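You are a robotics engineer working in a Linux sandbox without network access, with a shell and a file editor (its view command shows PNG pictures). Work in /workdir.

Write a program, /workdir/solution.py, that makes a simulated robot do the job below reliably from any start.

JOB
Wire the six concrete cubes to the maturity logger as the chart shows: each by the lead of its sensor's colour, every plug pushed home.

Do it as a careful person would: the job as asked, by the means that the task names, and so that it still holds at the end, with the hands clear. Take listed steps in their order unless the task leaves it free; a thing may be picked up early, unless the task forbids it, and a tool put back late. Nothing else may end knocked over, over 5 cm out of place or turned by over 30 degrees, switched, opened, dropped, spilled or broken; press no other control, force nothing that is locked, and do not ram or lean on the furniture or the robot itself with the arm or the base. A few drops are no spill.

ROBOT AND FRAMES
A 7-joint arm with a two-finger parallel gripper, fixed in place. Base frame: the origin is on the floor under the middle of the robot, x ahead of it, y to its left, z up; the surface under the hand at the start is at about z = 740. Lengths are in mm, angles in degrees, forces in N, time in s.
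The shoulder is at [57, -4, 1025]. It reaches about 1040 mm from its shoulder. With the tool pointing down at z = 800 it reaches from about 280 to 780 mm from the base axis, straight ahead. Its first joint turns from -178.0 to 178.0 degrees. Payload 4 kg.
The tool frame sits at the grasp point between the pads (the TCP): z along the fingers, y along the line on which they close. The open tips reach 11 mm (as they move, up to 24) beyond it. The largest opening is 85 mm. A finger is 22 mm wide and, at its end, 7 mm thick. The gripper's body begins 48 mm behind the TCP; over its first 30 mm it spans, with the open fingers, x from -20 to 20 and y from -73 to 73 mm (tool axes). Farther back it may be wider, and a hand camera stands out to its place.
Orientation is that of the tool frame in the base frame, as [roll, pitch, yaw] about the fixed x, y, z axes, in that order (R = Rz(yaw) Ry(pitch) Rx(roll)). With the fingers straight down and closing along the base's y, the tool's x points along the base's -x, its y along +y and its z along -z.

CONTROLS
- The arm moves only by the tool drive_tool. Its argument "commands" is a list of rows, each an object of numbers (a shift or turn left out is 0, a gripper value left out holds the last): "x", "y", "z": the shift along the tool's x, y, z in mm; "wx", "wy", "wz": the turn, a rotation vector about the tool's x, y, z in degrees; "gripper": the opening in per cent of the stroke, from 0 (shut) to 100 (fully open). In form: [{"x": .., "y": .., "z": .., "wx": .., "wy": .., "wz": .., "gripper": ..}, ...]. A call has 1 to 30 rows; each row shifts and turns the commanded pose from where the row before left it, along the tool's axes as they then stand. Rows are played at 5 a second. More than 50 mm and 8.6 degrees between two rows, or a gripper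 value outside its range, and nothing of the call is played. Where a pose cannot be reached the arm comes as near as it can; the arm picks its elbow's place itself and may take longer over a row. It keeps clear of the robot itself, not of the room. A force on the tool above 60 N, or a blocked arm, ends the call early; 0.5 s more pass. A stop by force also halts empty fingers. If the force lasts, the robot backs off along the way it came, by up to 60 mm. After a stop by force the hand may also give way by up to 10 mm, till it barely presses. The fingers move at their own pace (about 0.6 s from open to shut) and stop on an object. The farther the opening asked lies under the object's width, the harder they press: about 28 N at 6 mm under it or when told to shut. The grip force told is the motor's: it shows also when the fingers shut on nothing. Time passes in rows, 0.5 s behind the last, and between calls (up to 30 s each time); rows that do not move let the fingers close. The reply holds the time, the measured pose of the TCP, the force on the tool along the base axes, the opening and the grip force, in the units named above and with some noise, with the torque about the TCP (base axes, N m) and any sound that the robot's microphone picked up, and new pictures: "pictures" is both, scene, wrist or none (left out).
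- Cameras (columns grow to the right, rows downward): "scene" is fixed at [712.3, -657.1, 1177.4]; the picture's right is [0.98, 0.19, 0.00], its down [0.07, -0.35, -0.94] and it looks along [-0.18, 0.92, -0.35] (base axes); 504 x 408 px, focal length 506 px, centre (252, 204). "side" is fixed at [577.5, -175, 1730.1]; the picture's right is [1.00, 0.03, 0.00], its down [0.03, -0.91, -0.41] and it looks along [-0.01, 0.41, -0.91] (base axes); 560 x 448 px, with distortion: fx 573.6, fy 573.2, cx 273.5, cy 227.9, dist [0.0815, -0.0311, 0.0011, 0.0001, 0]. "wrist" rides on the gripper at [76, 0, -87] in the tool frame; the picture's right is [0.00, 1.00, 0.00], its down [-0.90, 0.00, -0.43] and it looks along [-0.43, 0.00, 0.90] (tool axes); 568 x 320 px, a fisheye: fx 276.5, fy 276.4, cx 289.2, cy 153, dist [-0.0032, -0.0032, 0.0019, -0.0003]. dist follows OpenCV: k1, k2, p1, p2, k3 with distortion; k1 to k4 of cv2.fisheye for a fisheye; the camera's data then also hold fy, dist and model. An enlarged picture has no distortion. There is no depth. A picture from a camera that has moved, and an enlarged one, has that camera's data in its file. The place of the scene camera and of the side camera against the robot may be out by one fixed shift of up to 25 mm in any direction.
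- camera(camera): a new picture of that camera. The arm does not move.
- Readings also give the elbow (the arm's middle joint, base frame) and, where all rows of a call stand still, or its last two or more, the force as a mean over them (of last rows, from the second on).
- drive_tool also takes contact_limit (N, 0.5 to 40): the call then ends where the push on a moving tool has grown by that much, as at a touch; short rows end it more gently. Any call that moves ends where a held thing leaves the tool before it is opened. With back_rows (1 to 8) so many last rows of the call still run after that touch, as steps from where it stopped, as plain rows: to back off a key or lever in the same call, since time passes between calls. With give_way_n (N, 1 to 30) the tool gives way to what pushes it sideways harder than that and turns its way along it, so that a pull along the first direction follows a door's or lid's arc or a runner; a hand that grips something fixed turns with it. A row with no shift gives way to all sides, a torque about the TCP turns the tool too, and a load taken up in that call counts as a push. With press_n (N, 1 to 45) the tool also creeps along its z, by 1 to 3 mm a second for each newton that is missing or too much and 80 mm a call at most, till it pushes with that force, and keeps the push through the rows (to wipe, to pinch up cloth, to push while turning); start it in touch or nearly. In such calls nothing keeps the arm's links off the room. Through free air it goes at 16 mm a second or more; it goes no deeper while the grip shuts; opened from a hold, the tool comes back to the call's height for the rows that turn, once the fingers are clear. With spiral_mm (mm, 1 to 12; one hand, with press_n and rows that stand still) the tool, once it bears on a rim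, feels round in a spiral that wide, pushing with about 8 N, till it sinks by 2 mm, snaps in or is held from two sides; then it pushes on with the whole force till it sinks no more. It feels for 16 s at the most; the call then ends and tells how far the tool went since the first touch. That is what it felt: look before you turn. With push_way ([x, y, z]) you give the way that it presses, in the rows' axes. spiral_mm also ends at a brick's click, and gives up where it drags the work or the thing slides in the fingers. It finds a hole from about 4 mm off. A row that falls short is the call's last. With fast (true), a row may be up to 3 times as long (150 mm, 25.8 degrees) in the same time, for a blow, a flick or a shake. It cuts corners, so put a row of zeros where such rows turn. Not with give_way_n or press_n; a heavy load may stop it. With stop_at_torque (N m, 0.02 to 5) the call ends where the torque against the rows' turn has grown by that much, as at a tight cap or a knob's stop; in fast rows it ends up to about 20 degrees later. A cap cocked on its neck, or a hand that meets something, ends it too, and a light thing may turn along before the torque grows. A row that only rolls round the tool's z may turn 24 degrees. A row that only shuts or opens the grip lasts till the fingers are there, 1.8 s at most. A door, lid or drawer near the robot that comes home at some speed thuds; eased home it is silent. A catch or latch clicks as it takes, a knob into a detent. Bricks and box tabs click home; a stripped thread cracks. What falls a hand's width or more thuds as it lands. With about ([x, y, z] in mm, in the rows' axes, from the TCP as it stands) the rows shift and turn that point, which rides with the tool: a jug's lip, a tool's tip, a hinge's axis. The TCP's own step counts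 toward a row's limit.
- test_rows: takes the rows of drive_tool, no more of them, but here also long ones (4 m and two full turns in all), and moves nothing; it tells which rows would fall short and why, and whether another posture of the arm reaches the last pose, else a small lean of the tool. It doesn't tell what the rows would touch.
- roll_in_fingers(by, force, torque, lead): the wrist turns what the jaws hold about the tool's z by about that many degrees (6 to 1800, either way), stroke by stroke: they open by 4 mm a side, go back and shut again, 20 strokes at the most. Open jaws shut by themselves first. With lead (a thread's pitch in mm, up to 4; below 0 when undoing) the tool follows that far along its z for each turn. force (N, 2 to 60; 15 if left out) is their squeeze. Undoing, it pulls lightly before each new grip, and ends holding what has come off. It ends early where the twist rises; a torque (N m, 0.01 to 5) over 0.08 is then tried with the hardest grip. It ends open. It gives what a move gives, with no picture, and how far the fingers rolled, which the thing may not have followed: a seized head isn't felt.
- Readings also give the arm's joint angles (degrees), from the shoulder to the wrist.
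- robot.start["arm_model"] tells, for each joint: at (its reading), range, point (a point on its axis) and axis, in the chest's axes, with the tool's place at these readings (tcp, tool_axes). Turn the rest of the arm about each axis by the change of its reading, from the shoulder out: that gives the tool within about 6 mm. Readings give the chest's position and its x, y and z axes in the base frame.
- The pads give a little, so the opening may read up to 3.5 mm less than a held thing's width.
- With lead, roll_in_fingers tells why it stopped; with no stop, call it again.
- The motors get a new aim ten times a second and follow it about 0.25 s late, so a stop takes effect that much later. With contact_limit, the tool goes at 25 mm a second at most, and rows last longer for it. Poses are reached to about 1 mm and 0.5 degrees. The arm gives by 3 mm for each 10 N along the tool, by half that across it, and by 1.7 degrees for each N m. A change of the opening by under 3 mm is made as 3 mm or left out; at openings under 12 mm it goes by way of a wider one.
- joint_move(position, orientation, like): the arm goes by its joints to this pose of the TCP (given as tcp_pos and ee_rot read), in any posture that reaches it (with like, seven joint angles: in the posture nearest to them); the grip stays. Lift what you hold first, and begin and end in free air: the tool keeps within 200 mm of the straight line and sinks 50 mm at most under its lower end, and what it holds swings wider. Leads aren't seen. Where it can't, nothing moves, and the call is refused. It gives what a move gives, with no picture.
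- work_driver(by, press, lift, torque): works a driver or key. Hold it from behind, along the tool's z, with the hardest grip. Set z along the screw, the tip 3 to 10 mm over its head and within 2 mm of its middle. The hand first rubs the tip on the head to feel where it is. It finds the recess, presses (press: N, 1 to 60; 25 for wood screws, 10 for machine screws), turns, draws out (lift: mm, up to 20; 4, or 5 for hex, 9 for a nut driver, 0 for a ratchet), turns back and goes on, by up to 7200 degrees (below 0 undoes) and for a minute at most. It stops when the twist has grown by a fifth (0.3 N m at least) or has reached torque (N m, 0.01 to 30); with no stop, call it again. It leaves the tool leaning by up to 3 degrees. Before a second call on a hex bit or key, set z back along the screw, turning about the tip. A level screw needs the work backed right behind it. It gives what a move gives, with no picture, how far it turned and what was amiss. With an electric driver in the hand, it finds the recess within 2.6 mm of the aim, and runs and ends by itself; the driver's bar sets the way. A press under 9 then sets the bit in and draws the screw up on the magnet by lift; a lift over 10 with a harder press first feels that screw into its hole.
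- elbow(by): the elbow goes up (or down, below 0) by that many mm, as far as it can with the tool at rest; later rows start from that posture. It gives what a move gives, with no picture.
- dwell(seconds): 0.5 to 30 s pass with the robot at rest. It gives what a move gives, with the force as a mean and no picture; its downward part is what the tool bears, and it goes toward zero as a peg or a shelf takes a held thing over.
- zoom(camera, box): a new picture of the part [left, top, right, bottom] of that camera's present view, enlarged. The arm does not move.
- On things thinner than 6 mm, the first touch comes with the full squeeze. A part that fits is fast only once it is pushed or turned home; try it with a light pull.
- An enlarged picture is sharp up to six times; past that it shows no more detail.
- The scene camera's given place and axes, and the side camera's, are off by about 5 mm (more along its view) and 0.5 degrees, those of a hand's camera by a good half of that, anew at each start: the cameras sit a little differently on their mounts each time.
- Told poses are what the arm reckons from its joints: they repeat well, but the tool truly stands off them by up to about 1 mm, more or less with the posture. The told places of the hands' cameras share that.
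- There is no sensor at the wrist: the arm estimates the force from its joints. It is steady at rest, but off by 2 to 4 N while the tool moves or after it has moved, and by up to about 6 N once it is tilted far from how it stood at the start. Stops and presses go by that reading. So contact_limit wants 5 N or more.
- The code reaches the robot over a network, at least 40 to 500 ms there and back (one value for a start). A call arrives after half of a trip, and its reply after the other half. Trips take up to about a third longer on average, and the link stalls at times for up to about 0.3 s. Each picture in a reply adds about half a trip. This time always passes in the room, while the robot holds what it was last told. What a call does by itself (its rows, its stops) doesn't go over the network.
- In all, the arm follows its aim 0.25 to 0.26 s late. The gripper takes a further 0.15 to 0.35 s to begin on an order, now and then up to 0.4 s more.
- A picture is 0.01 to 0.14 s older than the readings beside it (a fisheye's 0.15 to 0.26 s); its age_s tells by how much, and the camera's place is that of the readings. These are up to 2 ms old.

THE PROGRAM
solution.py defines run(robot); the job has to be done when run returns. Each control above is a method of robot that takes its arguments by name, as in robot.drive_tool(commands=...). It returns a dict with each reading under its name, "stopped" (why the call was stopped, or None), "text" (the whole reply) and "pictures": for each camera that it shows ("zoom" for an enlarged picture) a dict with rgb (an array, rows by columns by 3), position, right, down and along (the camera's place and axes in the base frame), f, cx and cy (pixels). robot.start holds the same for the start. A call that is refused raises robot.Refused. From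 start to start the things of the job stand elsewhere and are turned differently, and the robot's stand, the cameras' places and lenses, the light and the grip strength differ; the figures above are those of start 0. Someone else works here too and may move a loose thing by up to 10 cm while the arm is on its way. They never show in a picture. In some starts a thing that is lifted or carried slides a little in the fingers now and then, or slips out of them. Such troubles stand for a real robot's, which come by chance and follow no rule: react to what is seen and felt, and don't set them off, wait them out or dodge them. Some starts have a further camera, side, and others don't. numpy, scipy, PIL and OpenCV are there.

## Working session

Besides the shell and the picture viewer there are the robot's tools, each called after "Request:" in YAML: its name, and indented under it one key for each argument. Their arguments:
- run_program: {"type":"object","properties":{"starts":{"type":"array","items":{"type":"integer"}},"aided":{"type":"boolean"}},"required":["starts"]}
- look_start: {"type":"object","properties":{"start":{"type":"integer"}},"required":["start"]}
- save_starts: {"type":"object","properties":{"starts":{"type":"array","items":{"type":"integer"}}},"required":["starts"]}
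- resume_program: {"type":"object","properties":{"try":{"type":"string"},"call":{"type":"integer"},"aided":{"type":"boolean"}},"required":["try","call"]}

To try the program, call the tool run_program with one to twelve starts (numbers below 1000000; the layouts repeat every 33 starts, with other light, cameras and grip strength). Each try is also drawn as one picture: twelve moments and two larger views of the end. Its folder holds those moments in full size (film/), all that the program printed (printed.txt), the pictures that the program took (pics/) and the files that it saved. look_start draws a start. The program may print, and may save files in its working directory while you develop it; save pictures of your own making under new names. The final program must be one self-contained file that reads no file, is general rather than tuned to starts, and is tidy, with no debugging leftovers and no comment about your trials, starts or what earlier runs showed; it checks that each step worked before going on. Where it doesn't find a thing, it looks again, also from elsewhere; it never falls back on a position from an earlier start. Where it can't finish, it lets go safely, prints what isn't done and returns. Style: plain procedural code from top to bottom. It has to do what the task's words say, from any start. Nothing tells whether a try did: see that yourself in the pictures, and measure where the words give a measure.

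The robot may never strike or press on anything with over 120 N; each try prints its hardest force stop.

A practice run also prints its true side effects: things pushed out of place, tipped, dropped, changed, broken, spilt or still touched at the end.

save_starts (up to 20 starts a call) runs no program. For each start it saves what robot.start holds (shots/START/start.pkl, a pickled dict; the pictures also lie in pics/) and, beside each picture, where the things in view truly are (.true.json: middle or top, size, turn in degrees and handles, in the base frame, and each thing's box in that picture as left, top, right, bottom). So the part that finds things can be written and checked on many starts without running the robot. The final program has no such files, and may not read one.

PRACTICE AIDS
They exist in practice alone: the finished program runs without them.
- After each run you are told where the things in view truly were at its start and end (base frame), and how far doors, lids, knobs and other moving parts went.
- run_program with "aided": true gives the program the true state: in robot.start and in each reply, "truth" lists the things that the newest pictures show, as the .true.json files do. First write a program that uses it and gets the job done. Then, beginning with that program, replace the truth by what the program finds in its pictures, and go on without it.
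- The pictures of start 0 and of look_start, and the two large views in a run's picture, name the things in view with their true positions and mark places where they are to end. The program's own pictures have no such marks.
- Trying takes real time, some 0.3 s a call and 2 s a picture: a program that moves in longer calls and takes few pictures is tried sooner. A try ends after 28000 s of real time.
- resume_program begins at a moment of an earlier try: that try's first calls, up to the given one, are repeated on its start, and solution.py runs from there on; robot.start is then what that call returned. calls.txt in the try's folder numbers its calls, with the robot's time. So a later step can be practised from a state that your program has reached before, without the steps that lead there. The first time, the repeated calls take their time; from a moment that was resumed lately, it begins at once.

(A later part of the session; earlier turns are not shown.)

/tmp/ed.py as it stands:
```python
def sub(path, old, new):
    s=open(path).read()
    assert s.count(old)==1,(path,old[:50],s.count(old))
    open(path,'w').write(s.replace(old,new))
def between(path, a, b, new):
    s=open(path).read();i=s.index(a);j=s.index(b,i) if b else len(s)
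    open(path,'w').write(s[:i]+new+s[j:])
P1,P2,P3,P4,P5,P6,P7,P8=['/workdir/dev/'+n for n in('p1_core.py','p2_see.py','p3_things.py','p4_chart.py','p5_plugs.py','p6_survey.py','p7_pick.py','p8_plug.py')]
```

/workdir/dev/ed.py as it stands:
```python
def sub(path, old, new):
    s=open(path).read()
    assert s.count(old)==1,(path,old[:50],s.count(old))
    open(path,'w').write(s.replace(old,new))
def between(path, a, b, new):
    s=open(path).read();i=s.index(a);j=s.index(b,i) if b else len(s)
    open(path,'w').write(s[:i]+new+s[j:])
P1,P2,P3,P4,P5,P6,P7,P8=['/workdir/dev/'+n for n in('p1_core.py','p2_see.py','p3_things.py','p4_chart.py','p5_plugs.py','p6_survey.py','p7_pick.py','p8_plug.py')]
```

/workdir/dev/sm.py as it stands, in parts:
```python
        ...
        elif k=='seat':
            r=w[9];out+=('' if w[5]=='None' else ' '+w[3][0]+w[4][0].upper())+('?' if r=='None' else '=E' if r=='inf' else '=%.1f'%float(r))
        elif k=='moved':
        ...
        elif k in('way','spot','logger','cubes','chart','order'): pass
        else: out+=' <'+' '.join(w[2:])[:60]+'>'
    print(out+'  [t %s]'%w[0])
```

Request:
run_program:
  starts: [49,53,56,59,77,70,64,83,71,54,47,91]

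```text
start 49: the program ran to its end; ended at 1920 s after 979 calls; force stops 0; side effects: none; picture: runs/027_start49/film.png
truly, at the start (base frame, mm): green probe lead middle [514.0, 365.0, 742.0]; green probe plug middle [673.0, 284.0, 746.0], turned 68.0 degrees; green probe plug middle [683.0, 316.0, 746.0], turned 67.0 degrees; red probe lead middle [904.0, 94.0, 743.0]; red probe plug middle [805.0, 238.0, 746.0], turned -145.0 degrees; red probe plug middle [832.0, 256.0, 746.0], turned -144.0 degrees; white probe lead middle [427.0, 430.0, 746.0]; white probe plug middle [524.0, 285.0, 746.0], turned 42.0 degrees; white probe plug middle [546.0, 303.0, 746.0], turned 44.0 degrees; blue probe lead middle [721.0, 93.0, 742.0]; blue probe plug middle [591.0, 216.0, 746.0], turned -155.0 degrees; blue probe plug middle [623.0, 230.0, 746.0], turned -156.0 degrees; yellow probe lead middle [534.0, 527.0, 742.0]; yellow probe plug middle [611.0, 368.0, 746.0], turned 32.0 degrees; yellow probe plug middle [641.0, 386.0, 746.0], turned 31.0 degrees; purple probe lead middle [897.0, 124.0, 744.0]
truly, at the end (base frame, mm): green probe lead middle [391.0, 328.0, 848.0]; green probe plug middle [209.0, 464.0, 868.0], turned 135.0 degrees; green probe plug middle [535.0, 130.0, 804.0], turned -130.0 degrees; red probe lead middle [476.0, 249.0, 853.0]; red probe plug middle [465.0, 200.0, 804.0], turned 78.0 degrees; red probe plug middle [324.0, 389.0, 868.0], turned 172.0 degrees; white probe lead middle [510.0, 248.0, 813.0]; white probe plug middle [558.0, 107.0, 804.0], turned 73.0 degrees; white probe plug middle [386.0, 261.0, 868.0], turned -61.0 degrees; blue probe lead middle [621.0, 138.0, 834.0]; blue probe plug middle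 [488.0, 177.0, 804.0], turned 72.0 degrees; blue probe plug middle [662.0, 25.0, 868.0], turned 37.0 degrees; yellow probe lead middle [741.0, 54.0, 818.0]; yellow probe plug middle [757.0, -80.0, 868.0], turned 144.0 degrees; yellow probe plug middle [582.0, 83.0, 804.0], turned -133.0 degrees; purple probe lead middle [714.0, 31.0, 822.0]
plugged 12 t 1920.1

start 53: the program ran to its end; ended at 1949 s after 1060 calls; force stops 0; side effects: none; picture: runs/027_start53/film.png
truly, at the start (base frame, mm): green probe lead middle [470.0, 389.0, 742.0]; green probe plug middle [581.0, 252.0, 746.0], turned -135.0 degrees; green probe plug middle [606.0, 277.0, 746.0], turned 45.0 degrees; red probe lead middle [837.0, -19.0, 745.0]; red probe plug middle [789.0, 149.0, 746.0], turned 16.0 degrees; red probe plug middle [825.0, 155.0, 746.0], turned -178.0 degrees; white probe lead middle [448.0, 294.0, 742.0]; white probe plug middle [564.0, 159.0, 746.0], turned -113.0 degrees; white probe plug middle [578.0, 192.0, 746.0], turned 67.0 degrees; blue probe lead middle [805.0, -79.0, 743.0]; blue probe plug middle [670.0, 53.0, 746.0], turned -135.0 degrees; blue probe plug middle [710.0, 53.0, 746.0], turned 39.0 degrees; yellow probe lead middle [619.0, 378.0, 742.0]; yellow probe plug middle [707.0, 225.0, 746.0], turned 36.0 degrees; yellow probe plug middle [736.0, 245.0, 746.0], turned 36.0 degrees; purple probe lead middle [894.0, -21.0, 743.0]
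truly, at the end (base frame, mm): green probe lead middle [404.0, 240.0, 862.0]; green probe plug middle [535.0, 59.0, 804.0], turned -155.0 degrees; green probe plug middle [197.0, 362.0, 868.0], turned -180.0 degrees; red probe lead middle [497.0, 234.0, 824.0]; red probe plug middle [320.0, 305.0, 868.0], turned 49.0 degrees; red probe plug middle [465.0, 129.0, 804.0], turned -102.0 degrees; white probe lead middle [527.0, 185.0, 806.0]; white probe plug middle [558.0, 36.0, 804.0], turned -128.0 degrees; white probe plug middle [422.0, 233.0, 868.0], turned 162.0 degrees; blue probe lead middle [649.0, 43.0, 822.0]; blue probe plug middle [488.0, 106.0, 804.0], turned 67.0 degrees; blue probe plug middle [637.0, -79.0, 868.0], turned 40.0 degrees; yellow probe lead middle [713.0, 15.0, 818.0]; yellow probe plug middle [770.0, -133.0, 868.0], turned 132.0 degrees; yellow probe plug middle [582.0, 13.0, 804.0], turned -127.0 degrees; purple probe lead middle [718.0, -74.0, 847.0]
plugged 12 t 1949.1

start 56: the program ran to its end; ended at 2625 s after 1385 calls; force stops 0; side effects: none; picture: runs/027_start56/film.png
truly, at the start (base frame, mm): green probe lead middle [540.0, 454.0, 744.0]; green probe plug middle [604.0, 294.0, 746.0], turned -154.0 degrees; green probe plug middle [637.0, 310.0, 746.0], turned 26.0 degrees; red probe lead middle [808.0, 26.0, 744.0]; red probe plug middle [741.0, 179.0, 746.0], turned -165.0 degrees; red probe plug middle [769.0, 206.0, 746.0], turned -157.0 degrees; white probe lead middle [430.0, 341.0, 742.0]; white probe plug middle [545.0, 207.0, 746.0], turned -134.0 degrees; white probe plug middle [569.0, 232.0, 746.0], turned 46.0 degrees; blue probe lead middle [745.0, -44.0, 743.0]; blue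 probe plug middle [599.0, 59.0, 746.0], turned 48.0 degrees; blue probe plug middle [625.0, 82.0, 746.0], turned 48.0 degrees; yellow probe lead middle [360.0, 496.0, 742.0]; yellow probe plug middle [521.0, 425.0, 746.0], turned 72.0 degrees; yellow probe plug middle [532.0, 458.0, 746.0], turned 72.0 degrees; purple probe lead middle [797.0, 31.0, 744.0]
truly, at the end (base frame, mm): green probe lead middle [320.0, 328.0, 850.0]; green probe plug middle [142.0, 464.0, 868.0], turned 131.0 degrees; green probe plug middle [464.0, 130.0, 804.0], turned -116.0 degrees; red probe lead middle [368.0, 293.0, 849.0]; red probe plug middle [213.0, 351.0, 868.0], turned -98.0 degrees; red probe plug middle [394.0, 200.0, 804.0], turned -179.0 degrees; white probe lead middle [379.0, 276.0, 813.0]; white probe plug middle [488.0, 107.0, 804.0], turned -151.0 degrees; white probe plug middle [331.0, 273.0, 868.0], turned -158.0 degrees; blue probe lead middle [517.0, 165.0, 823.0]; blue probe plug middle [571.0, -15.0, 868.0], turned 89.0 degrees; blue probe plug middle [417.0, 177.0, 804.0], turned 91.0 degrees; yellow probe lead middle [671.0, 50.0, 830.0]; yellow probe plug middle [685.0, -83.0, 868.0], turned -126.0 degrees; yellow probe plug middle [511.0, 83.0, 804.0], turned -127.0 degrees; purple probe lead middle [532.0, 223.0, 791.0]
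Not done: the purple lead is not home in its sensor.
plugged 11 t 2624.7

start 59: the program ran to its end; ended at 4157 s after 2007 calls; force stops 0; side effects: none; picture: runs/027_start59/film.png
truly, at the start (base frame, mm): green probe lead middle [590.0, -48.0, 743.0]; green probe plug middle [538.0, -215.0, 746.0], turned -6.0 degrees; green probe plug middle [571.0, -225.0, 746.0], turned -12.0 degrees; red probe lead middle [647.0, -501.0, 743.0]; red probe plug middle [628.0, -327.0, 746.0], turned -177.0 degrees; red probe plug middle [665.0, -323.0, 746.0], turned 179.0 degrees; white probe lead middle [484.0, 104.0, 742.0]; white probe plug middle [478.0, -74.0, 746.0], turned -164.0 degrees; white probe plug middle [513.0, -64.0, 746.0], turned 16.0 degrees; blue probe lead middle [478.0, -526.0, 742.0]; blue probe plug middle [461.0, -350.0, 746.0], turned 180.0 degrees; blue probe plug middle [496.0, -350.0, 746.0], turned 180.0 degrees; yellow probe lead middle [594.0, 91.0, 743.0]; yellow probe plug middle [616.0, -82.0, 746.0], turned 13.0 degrees; yellow probe plug middle [659.0, -77.0, 746.0], turned 16.0 degrees; purple probe lead middle [599.0, -528.0, 743.0]
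truly, at the end (base frame, mm): green probe lead middle [416.0, -49.0, 835.0]; green probe plug middle [370.0, -237.0, 804.0], turned -151.0 degrees; green probe plug middle [386.0, 224.0, 868.0], turned 157.0 degrees; red probe lead middle [440.0, -14.0, 835.0]; red probe plug middle [383.0, 77.0, 868.0], turned -17.0 degrees; red probe plug middle [370.0, -138.0, 804.0], turned 7.0 degrees; white probe lead middle [439.0, -130.0, 807.0]; white probe plug middle [370.0, -269.0, 804.0], turned 164.0 degrees; white probe plug middle [365.0, -34.0, 868.0], turned 178.0 degrees; blue probe lead middle [417.0, -374.0, 819.0]; blue probe plug middle [370.0, -171.0, 804.0], turned 42.0 degrees; blue probe plug middle [381.0, -399.0, 868.0], turned -8.0 degrees; yellow probe lead middle [412.0, -235.0, 801.0]; yellow probe plug middle [370.0, -302.0, 804.0], turned -173.0 degrees; yellow probe plug middle [312.0, -198.0, 762.0], turned 11.0 degrees; purple probe lead middle [427.0, -442.0, 817.0]
Not done: the yellow lead is not home in its sensor.
plugged 11 t 4156.6

start 77: the program ran to its end; ended at 10296 s after 5170 calls; force stops 12, the hardest at 133 N; side effects: none; picture: runs/027_start77/film.png
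truly, at the start (base frame, mm): green probe lead middle [517.0, 374.0, 744.0]; green probe plug middle [646.0, 282.0, 746.0], turned -148.0 degrees; green probe plug middle [676.0, 301.0, 746.0], turned 32.0 degrees; red probe lead middle [887.0, 49.0, 743.0]; red probe plug middle [772.0, 173.0, 746.0], turned -140.0 degrees; red probe plug middle [793.0, 208.0, 746.0], turned -145.0 degrees; white probe lead middle [512.0, 355.0, 742.0]; white probe plug middle [582.0, 193.0, 746.0], turned -151.0 degrees; white probe plug middle [612.0, 210.0, 746.0], turned 29.0 degrees; blue probe lead middle [746.0, 4.0, 742.0]; blue probe plug middle [603.0, 112.0, 746.0], turned -146.0 degrees; blue probe plug middle [632.0, 131.0, 746.0], turned -146.0 degrees; yellow probe lead middle [543.0, 517.0, 742.0]; yellow probe plug middle [597.0, 349.0, 746.0], turned 24.0 degrees; yellow probe plug middle [630.0, 363.0, 746.0], turned 24.0 degrees; purple probe lead middle [853.0, -2.0, 743.0]
truly, at the end (base frame, mm): green probe lead middle [344.0, 294.0, 846.0]; green probe plug middle [161.0, 364.0, 868.0], turned -141.0 degrees; green probe plug middle [499.0, 95.0, 804.0], turned -109.0 degrees; red probe lead middle [448.0, 223.0, 855.0]; red probe plug middle [274.0, 352.0, 868.0], turned 62.0 degrees; red probe plug middle [430.0, 165.0, 804.0], turned 42.0 degrees; white probe lead middle [373.0, 276.0, 827.0]; white probe plug middle [523.0, 72.0, 804.0], turned 123.0 degrees; white probe plug middle [211.0, 297.0, 761.0], turned -130.0 degrees; blue probe lead middle [606.0, 87.0, 812.0]; blue probe plug middle [453.0, 141.0, 804.0], turned 80.0 degrees; blue probe plug middle [643.0, 2.0, 868.0], turned -36.0 degrees; yellow probe lead middle [579.0, 54.0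, 849.0]; yellow probe plug middle [720.0, -104.0, 868.0], turned -170.0 degrees; yellow probe plug middle [546.0, 48.0, 804.0], turned -109.0 degrees; purple probe lead middle [678.0, 2.0, 839.0]
Not done: the white lead is not home in its sensor.
plugged 11 t 10295.8

start 70: the program ran to its end; ended at 2320 s after 1132 calls; force stops 0; side effects: none; picture: runs/027_start70/film.png
truly, at the start (base frame, mm): green probe lead middle [520.0, -24.0, 743.0]; green probe plug middle [492.0, -212.0, 746.0], turned -3.0 degrees; green probe plug middle [525.0, -183.0, 746.0], turned -6.0 degrees; red probe lead middle [604.0, -563.0, 742.0]; red probe plug middle [583.0, -386.0, 746.0], turned -20.0 degrees; red probe plug middle [616.0, -398.0, 746.0], turned -20.0 degrees; white probe lead middle [559.0, -104.0, 744.0]; white probe plug middle [533.0, -262.0, 746.0], turned -3.0 degrees; white probe plug middle [567.0, -294.0, 746.0], turned -1.0 degrees; blue probe lead middle [449.0, -571.0, 742.0]; blue probe plug middle [461.0, -395.0, 746.0], turned 170.0 degrees; blue probe plug middle [495.0, -400.0, 746.0], turned 170.0 degrees; yellow probe lead middle [587.0, -49.0, 745.0]; yellow probe plug middle [620.0, -216.0, 746.0], turned -156.0 degrees; yellow probe plug middle [663.0, -214.0, 746.0], turned -155.0 degrees; purple probe lead middle [521.0, -681.0, 742.0]
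truly, at the end (base frame, mm): green probe lead middle [434.0, -170.0, 831.0]; green probe plug middle [370.0, -387.0, 804.0], turned -160.0 degrees; green probe plug middle [394.0, 70.0, 868.0], turned -96.0 degrees; red probe lead middle [448.0, -243.0, 832.0]; red probe plug middle [404.0, -58.0, 868.0], turned -41.0 degrees; red probe plug middle [370.0, -288.0, 804.0], turned -29.0 degrees; white probe lead middle [411.0, -286.0, 841.0]; white probe plug middle [410.0, -182.0, 868.0], turned -54.0 degrees; white probe plug middle [370.0, -420.0, 804.0], turned 34.0 degrees; blue probe lead middle [452.0, -426.0, 822.0]; blue probe plug middle [370.0, -321.0, 804.0], turned 17.0 degrees; blue probe plug middle [451.0, -561.0, 868.0], turned 25.0 degrees; yellow probe lead middle [416.0, -475.0, 844.0]; yellow probe plug middle [354.0, -683.0, 868.0], turned -114.0 degrees; yellow probe plug middle [370.0, -453.0, 804.0], turned -164.0 degrees; purple probe lead middle [446.0, -590.0, 826.0]
plugged 12 t 2320.2

start 64: the program ran to its end; ended at 2962 s after 1740 calls; force stops 0; side effects: none; picture: runs/027_start64/film.png
truly, at the start (base frame, mm): green probe lead middle [452.0, 427.0, 742.0]; green probe plug middle [553.0, 282.0, 746.0], turned -139.0 degrees; green probe plug middle [580.0, 306.0, 746.0], turned 41.0 degrees; red probe lead middle [850.0, 90.0, 742.0]; red probe plug middle [717.0, 207.0, 746.0], turned 43.0 degrees; red probe plug middle [743.0, 231.0, 746.0], turned 43.0 degrees; white probe lead middle [376.0, 369.0, 742.0]; white probe plug middle [490.0, 232.0, 746.0], turned -120.0 degrees; white probe plug middle [508.0, 263.0, 746.0], turned 60.0 degrees; blue probe lead middle [786.0, -57.0, 742.0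]; blue probe plug middle [637.0, 37.0, 746.0], turned -128.0 degrees; blue probe plug middle [659.0, 65.0, 746.0], turned -128.0 degrees; yellow probe lead middle [540.0, 405.0, 742.0]; yellow probe plug middle [648.0, 262.0, 746.0], turned 55.0 degrees; yellow probe plug middle [668.0, 291.0, 746.0], turned 55.0 degrees; purple probe lead middle [730.0, 95.0, 742.0]
truly, at the end (base frame, mm): green probe lead middle [386.0, 276.0, 838.0]; green probe plug middle [180.0, 419.0, 868.0], turned 178.0 degrees; green probe plug middle [500.0, 95.0, 804.0], turned 95.0 degrees; red probe lead middle [398.0, 335.0, 829.0]; red probe plug middle [296.0, 361.0, 868.0], turned 82.0 degrees; red probe plug middle [430.0, 165.0, 804.0], turned 42.0 degrees; white probe lead middle [474.0, 112.0, 829.0]; white probe plug middle [357.0, 249.0, 868.0], turned 14.0 degrees; white probe plug middle [523.0, 71.0, 804.0], turned -108.0 degrees; blue probe lead middle [623.0, 61.0, 814.0]; blue probe plug middle [453.0, 141.0, 804.0], turned 83.0 degrees; blue probe plug middle [598.0, -44.0, 868.0], turned 86.0 degrees; yellow probe lead middle [744.0, -20.0, 801.0]; yellow probe plug middle [809.0, -213.0, 849.0], turned -66.0 degrees; yellow probe plug middle [546.0, 48.0, 804.0], turned -126.0 degrees; purple probe lead middle [663.0, 5.0, 837.0]
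Not done: the yellow lead is not home in its sensor.
plugged 11 t 2961.8

start 83: the program ran to its end; ended at 1613 s after 874 calls; force stops 0; side effects: none; picture: runs/027_start83/film.png
truly, at the start (base frame, mm): green probe lead middle [468.0, 618.0, 743.0]; green probe plug middle [517.0, 445.0, 746.0], turned -158.0 degrees; green probe plug middle [548.0, 463.0, 746.0], turned -156.0 degrees; red probe lead middle [878.0, 230.0, 742.0]; red probe plug middle [742.0, 334.0, 746.0], turned 60.0 degrees; red probe plug middle [760.0, 364.0, 746.0], turned 60.0 degrees; white probe lead middle [504.0, 437.0, 742.0]; white probe plug middle [627.0, 327.0, 746.0], turned -147.0 degrees; white probe plug middle [657.0, 347.0, 746.0], turned 33.0 degrees; blue probe lead middle [838.0, 47.0, 742.0]; blue probe plug middle [701.0, 162.0, 746.0], turned -153.0 degrees; blue probe plug middle [732.0, 178.0, 746.0], turned 29.0 degrees; yellow probe lead middle [515.0, 645.0, 743.0]; yellow probe plug middle [595.0, 489.0, 746.0], turned 29.0 degrees; yellow probe plug middle [627.0, 506.0, 746.0], turned 34.0 degrees; purple probe lead middle [808.0, 164.0, 742.0]
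truly, at the end (base frame, mm): green probe lead middle [423.0, 381.0, 857.0]; green probe plug middle [535.0, 201.0, 804.0], turned -111.0 degrees; green probe plug middle [208.0, 523.0, 868.0], turned -143.0 degrees; red probe lead middle [441.0, 412.0, 823.0]; red probe plug middle [288.0, 427.0, 868.0], turned 133.0 degrees; red probe plug middle [465.0, 271.0, 804.0], turned 74.0 degrees; white probe lead middle [510.0, 339.0, 814.0]; white probe plug middle [558.0, 177.0, 804.0], turned -133.0 degrees; white probe plug middle [399.0, 343.0, 868.0], turned 142.0 degrees; blue probe lead middle [586.0, 189.0, 805.0]; blue probe plug middle [488.0, 247.0, 804.0], turned 21.0 degrees; blue probe plug middle [652.0, 90.0, 868.0], turned -144.0 degrees; yellow probe lead middle [638.0, 165.0, 871.0]; yellow probe plug middle [719.0, -26.0, 868.0], turned -135.0 degrees; yellow probe plug middle [582.0, 154.0, 804.0], turned -119.0 degrees; purple probe lead middle [702.0, 73.0, 869.0]
plugged 12 t 1613.0

start 71: the program ran to its end; ended at 1912 s after 1087 calls; force stops 0; side effects: none; picture: runs/027_start71/film.png
truly, at the start (base frame, mm): green probe lead middle [497.0, -102.0, 743.0]; green probe plug middle [485.0, -280.0, 746.0], turned -178.0 degrees; green probe plug middle [521.0, -274.0, 746.0], turned -176.0 degrees; red probe lead middle [520.0, -561.0, 743.0]; red probe plug middle [480.0, -388.0, 746.0], turned -172.0 degrees; red probe plug middle [514.0, -385.0, 746.0], turned -177.0 degrees; white probe lead middle [433.0, -110.0, 742.0]; white probe plug middle [398.0, -283.0, 746.0], turned 174.0 degrees; white probe plug middle [433.0, -287.0, 746.0], turned -5.0 degrees; blue probe lead middle [430.0, -604.0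, 742.0]; blue probe plug middle [398.0, -429.0, 746.0], turned 177.0 degrees; blue probe plug middle [433.0, -431.0, 746.0], turned 177.0 degrees; yellow probe lead middle [541.0, -8.0, 743.0]; yellow probe plug middle [547.0, -183.0, 746.0], turned 13.0 degrees; yellow probe plug middle [584.0, -180.0, 746.0], turned 9.0 degrees; purple probe lead middle [549.0, -637.0, 743.0]
truly, at the end (base frame, mm): green probe lead middle [376.0, -133.0, 824.0]; green probe plug middle [327.0, 74.0, 868.0], turned -99.0 degrees; green probe plug middle [320.0, -386.0, 804.0], turned 176.0 degrees; red probe lead middle [371.0, -261.0, 844.0]; red probe plug middle [320.0, -288.0, 804.0], turned 27.0 degrees; red probe plug middle [337.0, -52.0, 868.0], turned -94.0 degrees; white probe lead middle [396.0, -286.0, 797.0]; white probe plug middle [320.0, -420.0, 804.0], turned -108.0 degrees; white probe plug middle [335.0, -186.0, 868.0], turned -92.0 degrees; blue probe lead middle [382.0, -428.0, 813.0]; blue probe plug middle [320.0, -321.0, 804.0], turned 13.0 degrees; blue probe plug middle [358.0, -547.0, 868.0], turned 4.0 degrees; yellow probe lead middle [399.0, -588.0, 826.0]; yellow probe plug middle [339.0, -682.0, 868.0], turned 76.0 degrees; yellow probe plug middle [320.0, -453.0, 804.0], turned -158.0 degrees; purple probe lead middle [359.0, -584.0, 852.0]
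plugged 12 t 1911.6

start 54: the program ran to its end; ended at 4080 s after 2518 calls; force stops 0; side effects: none; picture: runs/027_start54/film.png
truly, at the start (base frame, mm): green probe lead middle [572.0, 365.0, 742.0]; green probe plug middle [657.0, 210.0, 746.0], turned -144.0 degrees; green probe plug middle [686.0, 231.0, 746.0], turned 36.0 degrees; red probe lead middle [924.0, 100.0, 742.0]; red probe plug middle [787.0, 212.0, 746.0], turned 45.0 degrees; red probe plug middle [812.0, 237.0, 746.0], turned 45.0 degrees; white probe lead middle [459.0, 460.0, 742.0]; white probe plug middle [498.0, 288.0, 746.0], turned -162.0 degrees; white probe plug middle [532.0, 299.0, 746.0], turned -161.0 degrees; blue probe lead middle [823.0, -15.0, 742.0]; blue probe plug middle [686.0, 99.0, 746.0], turned -154.0 degrees; blue probe plug middle [717.0, 114.0, 746.0], turned -154.0 degrees; yellow probe lead middle [589.0, 437.0, 742.0]; yellow probe plug middle [689.0, 291.0, 746.0], turned 40.0 degrees; yellow probe plug middle [716.0, 314.0, 746.0], turned 40.0 degrees; purple probe lead middle [942.0, 17.0, 742.0]
truly, at the end (base frame, mm): green probe lead middle [438.0, 310.0, 817.0]; green probe plug middle [570.0, 95.0, 804.0], turned -111.0 degrees; green probe plug middle [283.0, 445.0, 868.0], turned -139.0 degrees; red probe lead middle [485.0, 320.0, 827.0]; red probe plug middle [352.0, 339.0, 868.0], turned 35.0 degrees; red probe plug middle [500.0, 165.0, 804.0], turned 69.0 degrees; white probe lead middle [589.0, 147.0, 820.0]; white probe plug middle [594.0, 72.0, 807.0], turned 115.0 degrees; white probe plug middle [429.0, 249.0, 868.0], turned -163.0 degrees; blue probe lead middle [642.0, 53.0, 819.0]; blue probe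 plug middle [706.0, -24.0, 868.0], turned 86.0 degrees; blue probe plug middle [524.0, 141.0, 804.0], turned 2.0 degrees; yellow probe lead middle [771.0, 6.0, 806.0]; yellow probe plug middle [767.0, -133.0, 868.0], turned -86.0 degrees; yellow probe plug middle [617.0, 48.0, 804.0], turned -115.0 degrees; purple probe lead middle [754.0, -7.0, 815.0]
Not done: the white lead is not home in its logger.
plugged 11 t 4080.3

start 47: the program ran to its end; ended at 1496 s after 840 calls; force stops 0; side effects: none; picture: runs/027_start47/film.png
truly, at the start (base frame, mm): green probe lead middle [553.0, 71.0, 743.0]; green probe plug middle [535.0, -111.0, 746.0], turned -179.0 degrees; green probe plug middle [571.0, -98.0, 746.0], turned 0.0 degrees; red probe lead middle [656.0, -354.0, 742.0]; red probe plug middle [532.0, -228.0, 746.0], turned 39.0 degrees; red probe plug middle [560.0, -206.0, 746.0], turned 39.0 degrees; white probe lead middle [478.0, 54.0, 742.0]; white probe plug middle [454.0, -121.0, 746.0], turned 178.0 degrees; white probe plug middle [489.0, -122.0, 746.0], turned -2.0 degrees; blue probe lead middle [475.0, -518.0, 742.0]; blue probe plug middle [450.0, -341.0, 746.0], turned 169.0 degrees; blue probe plug middle [484.0, -348.0, 746.0], turned 168.0 degrees; yellow probe lead middle [616.0, -12.0, 744.0]; yellow probe plug middle [629.0, -188.0, 746.0], turned -167.0 degrees; yellow probe plug middle [663.0, -183.0, 746.0], turned -168.0 degrees; purple probe lead middle [664.0, -479.0, 742.0]
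truly, at the end (base frame, mm): green probe lead middle [438.0, 2.0, 838.0]; green probe plug middle [390.0, 224.0, 868.0], turned 131.0 degrees; green probe plug middle [370.0, -237.0, 804.0], turned 164.0 degrees; red probe lead middle [463.0, -37.0, 818.0]; red probe plug middle [370.0, -138.0, 804.0], turned 5.0 degrees; red probe plug middle [376.0, 90.0, 868.0], turned -60.0 degrees; white probe lead middle [430.0, -86.0, 834.0]; white probe plug middle [370.0, -270.0, 804.0], turned 180.0 degrees; white probe plug middle [353.0, -42.0, 868.0], turned 176.0 degrees; blue probe lead middle [419.0, -310.0, 813.0]; blue probe plug middle [370.0, -171.0, 804.0], turned 15.0 degrees; blue probe plug middle [352.0, -400.0, 868.0], turned -8.0 degrees; yellow probe lead middle [447.0, -399.0, 808.0]; yellow probe plug middle [354.0, -538.0, 868.0], turned 48.0 degrees; yellow probe plug middle [370.0, -303.0, 804.0], turned 157.0 degrees; purple probe lead middle [397.0, -453.0, 822.0]
plugged 12 t 1495.7

start 91: the program ran to its end; ended at 7941 s after 4125 calls; force stops 1, the hardest at 71 N; side effects: none; picture: runs/027_start91/film.png
truly, at the start (base frame, mm): green probe lead middle [501.0, 420.0, 743.0]; green probe plug middle [622.0, 290.0, 746.0], turned -131.0 degrees; green probe plug middle [645.0, 319.0, 746.0], turned 49.0 degrees; red probe lead middle [889.0, 173.0, 742.0]; red probe plug middle [740.0, 269.0, 746.0], turned 51.0 degrees; red probe plug middle [762.0, 296.0, 746.0], turned 51.0 degrees; white probe lead middle [497.0, 509.0, 743.0]; white probe plug middle [543.0, 339.0, 746.0], turned -154.0 degrees; white probe plug middle [576.0, 352.0, 746.0], turned -33.0 degrees; blue probe lead middle [786.0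, 36.0, 742.0]; blue probe plug middle [649.0, 151.0, 746.0], turned -148.0 degrees; blue probe plug middle [679.0, 170.0, 746.0], turned 36.0 degrees; yellow probe lead middle [416.0, 567.0, 743.0]; yellow probe plug middle [559.0, 462.0, 746.0], turned 52.0 degrees; yellow probe plug middle [574.0, 492.0, 746.0], turned -125.0 degrees; purple probe lead middle [760.0, 143.0, 742.0]
truly, at the end (base frame, mm): green probe lead middle [373.0, 300.0, 837.0]; green probe plug middle [558.0, 200.0, 783.0], turned 72.0 degrees; green probe plug middle [205.0, 508.0, 868.0], turned -157.0 degrees; red probe lead middle [393.0, 399.0, 814.0]; red probe plug middle [274.0, 408.0, 868.0], turned 170.0 degrees; red probe plug middle [430.0, 235.0, 804.0], turned 88.0 degrees; white probe lead middle [507.0, 163.0, 806.0]; white probe plug middle [523.0, 142.0, 804.0], turned -18.0 degrees; white probe plug middle [489.0, 152.0, 801.0], turned -139.0 degrees; blue probe lead middle [614.0, 147.0, 813.0]; blue probe plug middle [453.0, 212.0, 804.0], turned 76.0 degrees; blue probe plug middle [629.0, 60.0, 868.0], turned 37.0 degrees; yellow probe lead middle [655.0, 111.0, 804.0]; yellow probe plug middle [702.0, -53.0, 868.0], turned 55.0 degrees; yellow probe plug middle [546.0, 118.0, 804.0], turned -158.0 degrees; purple probe lead middle [661.0, 73.0, 825.0]
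Not done: the purple lead is not home in its logger.
Not done: the green lead is not home in its logger.
Not done: the white lead is not home in its sensor.
plugged 9 t 7940.8
```

```bash
cd /workdir; python3 dev/sm.py 27 56 59 64 | cut -c1-700
```

```text
START 56
 L18 #13 bL: c fs T HP b....*=0.2
 L45 #22 bS: c fs T(7.4,-2,0.79) T HP b....*=0.6
 L69 #30 wL: c T HP b....*=0.4
 L87 #37 wS: c T HP b....*=-0.1
 L105 #44 pL: c ~ dl T HP b..*=-0.2
 L128 #52 pS: c fl f(t3.3)s T(5.0,13,0.84) T Hpppppppl fs T(-17.2,1,0.81) T(-7.6,-2,0.73) T(-3.8,-1,0.60)s Tl n0 c^0
 L204 #86 gL: c T HP b....*=-0.2
 L222 #93 gS: c T HP b....*=0.4
 L240 #100 rL: c T HP b...*=0.4
 L257 #107 rS: c fl T HP b.............0 b....*=0.2
 L297 #116 yL: c T HP b.....*=0.3
 L316 #123 yS: c T HP b....*=0.1 gS=0.5 <REFUSED [104.6,341,973.5,-150.1,-36.1,-0] [49.3,33.9,-93.4,1> rS=0.1 wS=0.3 rL=0.1 bL=0.2 pL=0.2 gL=0.4 wL=0.2 yL=0.2 bS=0.3 yS=0.1
 L357 #141 pS: c^0 <REFUSED [133.6,322.4,994.1,-162.9,-30.4,-1.1] [94.5,3.7,-11.> gS=0.4 <REFUSED [142.1,321,1007.6,-165.2,-31.7,-0.7] [95.5,3.4,-10,1> rS=-0.0 <REFUSED [157.9,342.3,979.4,-165.2,-37.7,-0.1] [84.3,11.3,-25> wS=0.3 rL=-0.0 bL=0.1 pL=0.3 gL=0.2 wL=0.3 yL=0.2 bS=0.3 yS=0.2
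 L397 #165 pS: c^0 <REFUSED [133.3,321.9,993.6,-163,-30.1,-1.1] [93.9,3.6,-12,12> gS=0.4 <REFUSED [143.1,324.5,1010.6,-164.9,-31.8,-0.7] [93.2,3.5,-12> rS=0.1 <REFUSED [158.5,342.5,979.6,-165.2,-37.6,0.1] [84.1,11.4,-25.> wS=0.3 rL=-0.0 bL=-0.0 pL=0.2 gL=0.3 wL=0.3 yL=0.2 bS=0.3 yS=0.2
 L437 #189 pS: c^0 <REFUSED [132.4,323.5,994,-163.2,-30.1,-1] [91.5,4,-14.7,121.> gS=0.3 rS=-0.0 wS=0.2 rL=0.1 bL=-0.0 pL=0.3 gL=0.3 wL=0.2 yL=0.2 bS=0.3 yS=0.2  [t 2625]
START 59
 L18 #13 bL: c fs T HP b...*=-0.0
 L38 #20 bS: c fs T HP b....*=0.2
 L60 #27 wL: c fl T HP b...*=-0.0
 L84 #35 wS: c T HP b...*=0.1
 L101 #42 gL: c T HP b...*=-0.3
 L118 #49 gS: c T HP b....*=0.2
 L136 #56 rL: c fs T HP b...*=-0.4
 L157 #63 rS: c T HP b...*=0.2
 L174 #70 pL: c fs T HP b....*=-0.5
 L196 #77 pS: c ~ f(t4.1)l T HP b.....*=0.1
 L222 #85 yL: c T H(m0.80)P b....*=-0.0
 L240 #92 yS: c fs T(w0.0) c f(t3.6)s T(w0.0) c f(w2.7) c f(t2.3) <FORCE [-16,-32,1] [-197,152,835]> <STOPPED None>L! c T(0.6,-8,0.61) <FORCE [-12,-16,5] [-176,204,800]> <STOPPED None>L! c f(t6.3) <FORCE [-14,-14,1] [-151,230,835]> <STOPPED None>L! c fl fs T(w0.0) c fs T(w0.0) c T <FORCE [-10,21,-6] [259,130,930]> <STOPPED None> <CARRY FAILED 12.40> <FORCE [-8,15,-7] [247,127,960]>l gS=0.6 rS=0.3 wS=0.1 rL=0.2 bL=-0.0 pL=-0.0 gL=0.8 wL=-0.0 yL=0.4 bS=0.1 pS=0.3
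 L388 #141 yS: c T(-3.0,-9,0.93) <FORCE [-9,19,-5] [259,130,930]> <STOPPED None> <CARRY FAILED 12.40> <FORCE [-7,14,-7] [250,129,960]>s T(-5.2,-15,0.83) T(-11.8,-18,0.88) T(-17.0,4,0.70)s T(-17.6,3,0.87) T <FORCE [-4,14,-3] [265,92,929]> <STOPPED None> <CARRY FAILED 11.90>l T <FORCE [-12,21,-14] [241,130,980]> <STOPPED None> <CARRY FAILED 11.90>s T <FORCE [-6,15,-10] [249,95,980]> <STOPPED None> <CARRY FAILED 11.60>s T(2.4,-13,0.75)l T(-1.2,-12,0.79)s T(t3.7)s T(-7.0,-16,0.74) T(-8.2,-16,0.74) T(-2.6,-14,0.77)l T(-0.0,-7,0.97) <FORCE [-0,12,-2] [325,-18,940]> <DOWN stopped in row 1: the held thing left the tool; the com> <CARRY FAILED 0.00> c^ g0 c^ ~ ~ ~ f(w0.0)(t11.2) gS=0.6 rS=-0.5 wS=0.2
 L528 #182 yS: c^ ~ ~ c^ g0 c^ ~ g0 c^ ~ ~ f(w5.9)(t4.0) c g0 c f(w4.1) c n0 c g0 c n0 c0 c0 gS=0.7 rS=0.1 wS=0.2 rL=0.2 bL=-0.0 pL=0.3 gL=0.5 wL=0.2 yL=0.3 bS=0.1 pS=0.2
 L662 #261 yS: c g0 c g0 c n0 c0 gS=0.8 rS=0.3 wS=0.3 rL=0.2 bL=0.1 pL=0.3 gL=0.7 wL=0.1 yL=0.2 bS=0.2 pS=0.2 <moved r16>  [t 4157]
START 64
 L18 #13 bL: c fs T HP b...*=-0.1
 L38 #20 bS: c fs T(9.6,-1,0.59) T(9.2,-1,0.78) T(8.8,-2,0.84)s T(8.8,-3,0.75) T HP b....*=-0.1
 L71 #31 wL: c fs T(w0.0)(t3.8) c T HP b....*=0.1
 L99 #40 wS: c n0 c n0 d(w0.0)(t4.4) c fs T(-12.0,0,1.05) T(-11.2,1,1.06) T(-10.6,1,1.10)s T(-19.2,-2,1.07) T(-21.6,2,0.54) T HP b...*=-0.0
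 L142 #56 pL: c T HPs T HP b....*=-0.0
 L168 #66 pS: c T HP b......!.0 b......!.0 b....!.0=2.9 pS=3.4 <pull 12.50 1.12> <pulled -1.20 -4.00 0.97 [-0.5,1.6,-10.9] [1.5,0.2,-12.4] 11.> <pull 2.30 46.22> b.....*=0.5
 L222 #81 gL: c fs T H(m0.75)P b..........*=2.7 gL=2.6 <pull 11.80 0.99> <pulled -1.00 2.00 1.18 [-1,-0.1,7.6] [-1.5,2.1,-0.5] 11.80> <swept None 70.24 [-3.3,1.9,-0.1]> <FORCE [-21,-33,-27] [-15,160,960]> <STOPPED None>L! <FORCE [-3,-8,-9] [2,134,955]> c fs T(-11.8,-4,0.93) T(-7.0,-2,0.81) T HP b..*=0.4
 L285 #102 gS: c T HP b....*=-0.0
 L303 #109 yL: c fs T HP b.....*=-0.1
 L326 #116 yS: c T H(m0.75)P B0.00 B0.00? yS? <cube again 0.98 [-22,22,0]> yS=E yS=E c^ f(w0.0)(t8.8) c n0
 L380 #152 rL: c fs T HP b....*=-0.2
 L402 #159 rS: c T HP b....*=0.3 <REFUSED [170.3,304.7,967.8,-150,-38.8,0.1] [28.5,22.5,-97,13> <REFUSED [124.1,363.6,982.9,-137,-36.6,0.4] [33.1,21.4,-92.4,> <MISS [11.1,10.6,-11.4,-362.2,0.3,0.2] [-0.8,3.6,0.2]> gS=0.2 <REFUSED [128.4,334.4,972.6,-139.4,-35.2,1.5] [32.1,25.3,-98.> rS=-0.0 wS=-0.0 rL=0.3 bL=0.1 pL=0.6 gL=0.1 wL=0.1 yL=0.2 bS=0.2 pS? <cube again 0.77 [33,15,0]> pS=0.4
 L450 #179 yS: c n0 <REFUSED [124.2,363.9,988.2,-133.8,-36,0.4] [24,11.5,-91.4,13> <MISS [10.6,11,-4.9,-358.6,1.1,0.6] [-1.6,2.7,-0.3]> gS=0.2 <REFUSED [126.6,329.3,970.9,-136.3,-33.2,3.1] [27.6,21.3,-98.> rS=-0.0 wS=-0.0 rL=0.1 bL=0.1 pL=0.6 gL=0.2 wL=-0.0 yL=0.2 bS=0.2 pS=0.4
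 L499 #211 yS: c n0 <REFUSED [124.4,363.9,988.8,-133.8,-36,0.4] [23.9,11.5,-91.6,> <MISS [10.2,9.6,-4.2,-358.9,1.1,0.6] [-0.9,3.6,0.4]> gS=0.2 rS=-0.0 wS=-0.2 rL=0.2 bL=0.1 pL=0.6 gL=0.1 wL=-0.0 yL=0.2 bS=0.2 pS=0.3
 L547 #243 yS: c n0 <REFUSED [124.8,364,988.5,-133.8,-36.1,0.5] [24,11.5,-91.4,13> <MISS [10.7,9.8,-4.5,-358.6,1,0.2] [-0.7,4.1,-0.5]> gS=0.2 rS=-0.0 wS=-0.0 rL=0.1 bL=0.2 pL=0.6 gL=0.3 wL=0.2 yL=0.3 bS=0.1 pS=0.4 <moved y31 p36>  [t 2962]
```

```bash
cd /workdir; python3 - <<'EOF'
import sys; sys.path.insert(0,'dev')
from ed import *
sub('dev/sm.py','''r=w[9];out+=(''','''r=w[9]
            if w[5]=='-90' and r not in('None','inf') and float(r)<1: continue
            out+=(''')
sub('dev/sm.py','''        else: out+=' <'+''','''        elif k=='REFUSED': out+=' R'
        elif k=='pull': out+=' U(%s)'%w[3]
        elif k=='pulled': out+='(sl%s z%s F%s)'%(w[3][:-1],w[6].split(',')[-1][:-1],w[7].split(',')[-1][:-1])
        elif k=='swept': out+=' sw%s'%w[-2][:-3]
        else: out+=' <'+''')
EOF
python3 dev/sm.py 27 77 54 91 | cut -c1-900
```

```text
START 54
 L18 #13 bL: c fs T(w0.0) c dl fl fl T HP b...*=0.4
 L68 #26 bS: c T HP b......*=0.7
 L88 #33 gL: c T HP b....*=0.3
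 L109 #41 gS: c T HP b....*=0.6
 L127 #48 pL: c fs T(7.8,0,0.79) T HP b...*=0.4
 L150 #56 pS: c T HP b......*=0.7
 L170 #63 yL: c fs T H(m0.71)P b....*=0.7
 L192 #70 yS: c fs T HP b....*=0.4
 L214 #77 wL: c T H(m0.36)P b......*? wL=4.3 wL=4.1 U(11.60)(sl-0.2 z9.7 F-0.6) sw70s T(-4.4,-7,1.06) H(m0.33)pP b......*? wL=3.2 wL=2.7 U(11.60)(sl-1.8 z8.7 F-0.1) sw70s T H(m0.33)P b.....*? wL=3.8 wL=3.4 U(12.00)(sl-1.0 z8.8 F-0.6) sw70s T H(m0.33)P b......*? wL=3.9 wL=3.5
 L313 #120 wS: c fs T HP b....*=0.3
 L335 #127 rL: c0 c fs T(9.0,0,0.44) T(5.8,0,0.75) T HP b.....*=0.3
 L363 #136 rS: c0 c n0 c ~ ~ f(w2.8) c f(w2.4) c n0 c n0 c n0 c n0 d(t2.8)l T HP b....*=0.6 wL=4.0 wL=3.6
 L489 #194 wL: U(11.60)(sl-1.0 z9.2 F-0.8) sw70s T(-6.2,-2,1.12) T(-6.8,0,1.01) T(-8.2,3,0.99)s T(-18.8,0,1.07) T(-22.4,-2,0.84) T(-23.0,-4,0.72)l fs T H(m0.35)pP b.....*? wL=3.8 wL=3.3 U(11.60)(sl-1.6 z8.3 F1.9) sw69s T H(m0.35)pP b.....*? wL=3.7 wL=3.5 U(11.60)(sl-2.4 z10.1 F-0.4) sw69s T H(m0.35)P b.....*? wL=4.5 wL=4.4 U(12.00)(sl-0.4 z10.1 F0.3) sw69s T H(m0.33)P b.....*? wL=3.8 wL=3.5 wL=3.9 wL=3.6
 L642 #261 wL: U(12.40)(sl-1.6 z10.1 F0.3) sw70s T(-6.4,1,1.05) T(-9.2,0,1.02) T H(m0.33)P b.....*? wL=4.5 wL=4.4 U(12.40)(sl-1.0 z10.4 F-0.5) sw70s T(-7.4,1,1.07) T H(m0.34)P b.....*? wL? wL=3.8 wL? U(11.60)(sl-1.4 z9.2 F-1.6) sw70s T(-3.2,7,1.11) H(m0.34)P b.............0 b.........*? wL=4.7 wL=4.2 U(11.60)(sl-2.0 z11 F-0.8) sw70s T H(m0.33)P b.......*? wL=3.7 wL=3.4 wL=3.7 wL=3.3
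 L794 #323 wL: U(11.60)(sl-2.0 z10.2 F-1.1) sw68s T H(m0.36)P b........*? wL=4.5 wL=4.2 U(11.60)(sl-1.4 z9.9 F0.5) sw69s T(-6.0,1,1.09) T(-10.4,0,1.03) T H(m0.35)P b.........*? wL=4.5 wL=4.0 U(11.60)(sl-2.4 z10.5 F0.2) sw70s T H(m0.35)P b.......*? wL=3.9 wL=3.4 U(11.60)(sl-1.6 z10.5 F0.6) sw69s T(-7.4,0,1.10) T H(m0.35)P b.....*? wL=4.2 wL=3.6 wL=4.2 wL=3.8  [t 4080]
START 77
 L18 #13 bL: c fs T HP b....*=0.1
 L39 #20 bS: c fs T(3.4,-1,0.57) T(2.0,-3,0.58)s T(4.2,0,0.87) <FORCE [-22,-30,-12] [-83,205,911]> <STOPPED None> <CARRY FAILED 11.60> <FORCE [-0,-24,3] [-183,135,800]> <MISS [3.4,-10.9,-1.7,0.5,-0.8,0.6] [2.6,-37.1,10.1]>L! c fl T HP b....*=0.3
 L91 #33 pL: c fs T HP b...*=-0.1
 L112 #40 pS: c fs T(9.2,0,0.64) T HP b....*=-0.0
 L136 #48 gL: c fs T HP b....*=-0.0
 L158 #55 gS: c fl fl fl ~ fl T HP b.............0 b.............0 b.....*=2.8 gS=2.9 U(11.60)(sl-0.2 z7.4 F-0.7) sw69s T(6.2,-3,0.84) T(t2.6)s T(-6.6,-4,0.92) T(-15.6,-2,0.98) T(-15.2,-3,0.97)l T HP b....*=0.3
 L274 #83 wL: c T HP b....*=-0.1
 L292 #90 wS: c^ f(w0.0) c n0 c n0 c0 c n0 c0 c <STOPPED the force on the tool passed its limit at 63 N (the > c0 c n0 c0 c <MISS [8.7,8.9,21.8,-360.5,0,5.1] [15.5,15.3,51.9]> c0 c <DOWN stopped in row 4: the force on the tool passed its limi> c0 c <DOWN stopped in row 7: the force on the tool passed its limi> c n0 c0 c <DOWN stopped in row 7: the force on the tool passed its limi> c0 c <DOWN stopped in row 3: the force on the tool passed its limi> c0 c <DOWN stopped in row 3: the force on the tool passed its limi> c0 c <MISS [1.1,9.6,17.7,-359.9,-0.1,-4.3] [7.9,9.3,42.7]> c0 c0 c <DOWN stopped in row 4: the force on the tool passed its limi> c0 c R <DOWN stopped in row 3: the force on the tool passed its limi> c0 c <DOWN stopped in row 4: the force on the tool passed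 its limi> c0 c0 c <MISS [0,0.2,9.8,-360.1,-0.2,2.2] [1.6,-0.8,27.8]> c0 c0 c <DOWN stopped in row 3: the force on the too
 L596 #313 yL: c T HP b....*=0.2
 L614 #320 yS: c f(w0.0)(t4.4) c fs T(w0.0) c T HP b....*=0.2
 L648 #331 rL: c fs T HP b...*=-0.1
 L669 #338 rS: c T HP b....*=0.2 R <MISS [36.8,-9.6,14.7,-368.7,-2.8,0.9] [3,0.7,0.1]> gS? <cube again 0.72 [-21,-63,0]> gS=0.6
 L715 #358 wS: c g0 c n0 c g0 c0 c0 c n0 c g0 c g0 c g0 c g0 c0 c n0 c n0 c n0 c n0 c0 c f(w0.0) c0 c f(w0.0) c0 c f(w0.0) c0 c f(w0.0) c0 c0 c n0 c0 R R
 L1023 #574 wS: c ~ n0 c g0 c^ f(w0.0)(t13.1) c n0 c g0 c g0 c g0 c g0 c g0 c g0 c n0 c n0 c n0 c0 c f(w0.0) c0 c n0 c0 c f(w0.0) c n0 c0 c n0 c0 c n0 c0 R R
 L1344 #804 wS: c g0 c0 c g0 c0 c0 c n0 c0 c n0 c g0 c g0 c g0 c0 c g0 c f(w4.0) c^ n0 c n0 c0 c f(w0.0) c n0 d(w0.0) c R g0 c <FORCE [-3,-12,3] [-252,-66,793]> f(w0.0)(t12.3) c <DOWN stopped in row 3: the force on the tool passed its limi> c <DOWN stopped in row 6: the force on the tool passed its limi> c c n0 c g0 R <MISS [13.8,1.1,-14.2,-347.9,10.2,7.5] [2.1,0,-1]> rS? <cube again 0.89 [5,33,0]> rS=0.5 <moved r30 g61>  [t 10296]
START 91
 L18 #13 bL: c fs T HP b....*=0.2
 L39 #20 bS: c fs T(w6.7) c T HP b.....*=0.2
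 L68 #29 pL: c T HP b....*=0.2
 L86 #36 pS: c fs T(-15.4,-9,0.81) T(-12.2,-5,0.68) T(-6.8,-5,0.71)s T(w0.0) c T HP b......*=0.3
 L125 #48 gL: c dl T HP b...*=-0.0
 L149 #56 gS: c T HP b....*=0.4
 L167 #63 yL: c T HP b...*=-0.0
 L184 #70 yS: c T HP b....*=-0.0
 L202 #77 wL: c0 c d <MISS [-3.6,2,1.8,0.2,-0.3,-0.4] [-7.8,1.6,4.4]>l fs T(-8.6,2,0.95) T(-8.8,-3,1.08) T(-7.8,-1,1.09)l fs T(w0.0) c f(t3.3)s T(-19.8,-3,0.59) T(w0.3) c fl T H(m0.16)P b.............0 b........*=0.4
 L300 #99 wS: c n0 c n0 c^ f(w0.0)(t2.4) c f(w0.0) c n0 c n0 c c n0 d(w0.0) c n0 c n0 c^ g0 c^ g0 c^ g0 c^ f(w22.3) <FORCE [6,1,-13] [11,2,960]> <STOPPED the arm was blocked (hand on something outside); the>L! c^ g0 c^ g0 c^ f(w0.0)(t8.3) c^ ~ g0 c^ ~ f(w3.2)(t7.1)
 L493 #204 rL: c fs T(7.8,-3,0.86) T HP b.....*=0.3
 L518 #212 rS: c T HP b.....*=0.4 bL? bL=0.2 pL? pL? pL? gL? gL? gL=1.1
 L569 #235 gL: U(11.90)(sl-9.2 z14 F2.4) sw30 <FORCE [-4,-6,-16] [19,9,1020]> <STOPPED the force on the tool passed its limit at 71 N (the >L! c0 c0 c0
 L595 #252 wS: c n0 c n0 d(w0.0) c0 c f(w0.0) c f(w0.0) c c c f(w0.0) c n0 c n0 c^ f(w1.7) c f(w0.0) c g0 c n0 pL=E pL=E wL=1.1 wL=1.4
 L888 #459 pL: c^ g0 c^ f(w0.0)(t16.8)
 L916 #479 gL: c f(w2.9)(t2.6) c g0 c0 c0 c0 c n0 c0
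 L966 #511 wL: U(11.60)(sl-0.6 z6.6 F0.8) sw69s T(t5.0)s T(t6.1)l f(w0.0)(t11.2) c f(t4.6)l f(t6.3)s T(-8.2,-4,0.83) T H(m0.34)(-3.2,0,0.60)ppl f(t3.5)s T(-9.0,-7,0.90) T H(m0.72)P b.............0 b......*=-0.0
 L1060 #535 wS: c^ ~ c n0 d(w0.0) c^ f(w0.0) c0 c n0 wL? wL=-0.0
 L1149 #594 pL: c0
 L1164 #607 gL: c^ ~ f(w0.0)(t13.5)
 L1187 #625 wS: c^ f(w0.0)(t14.7) c^ f(w0.0)(t13.4) c^ g0 c^ g0 c^ f(w2.0) c n0 d(w0.0) c n0 c n0 c f(w0.0) c^ g0 c n0 c n0 <moved y11 g13>  [t 7941]
```

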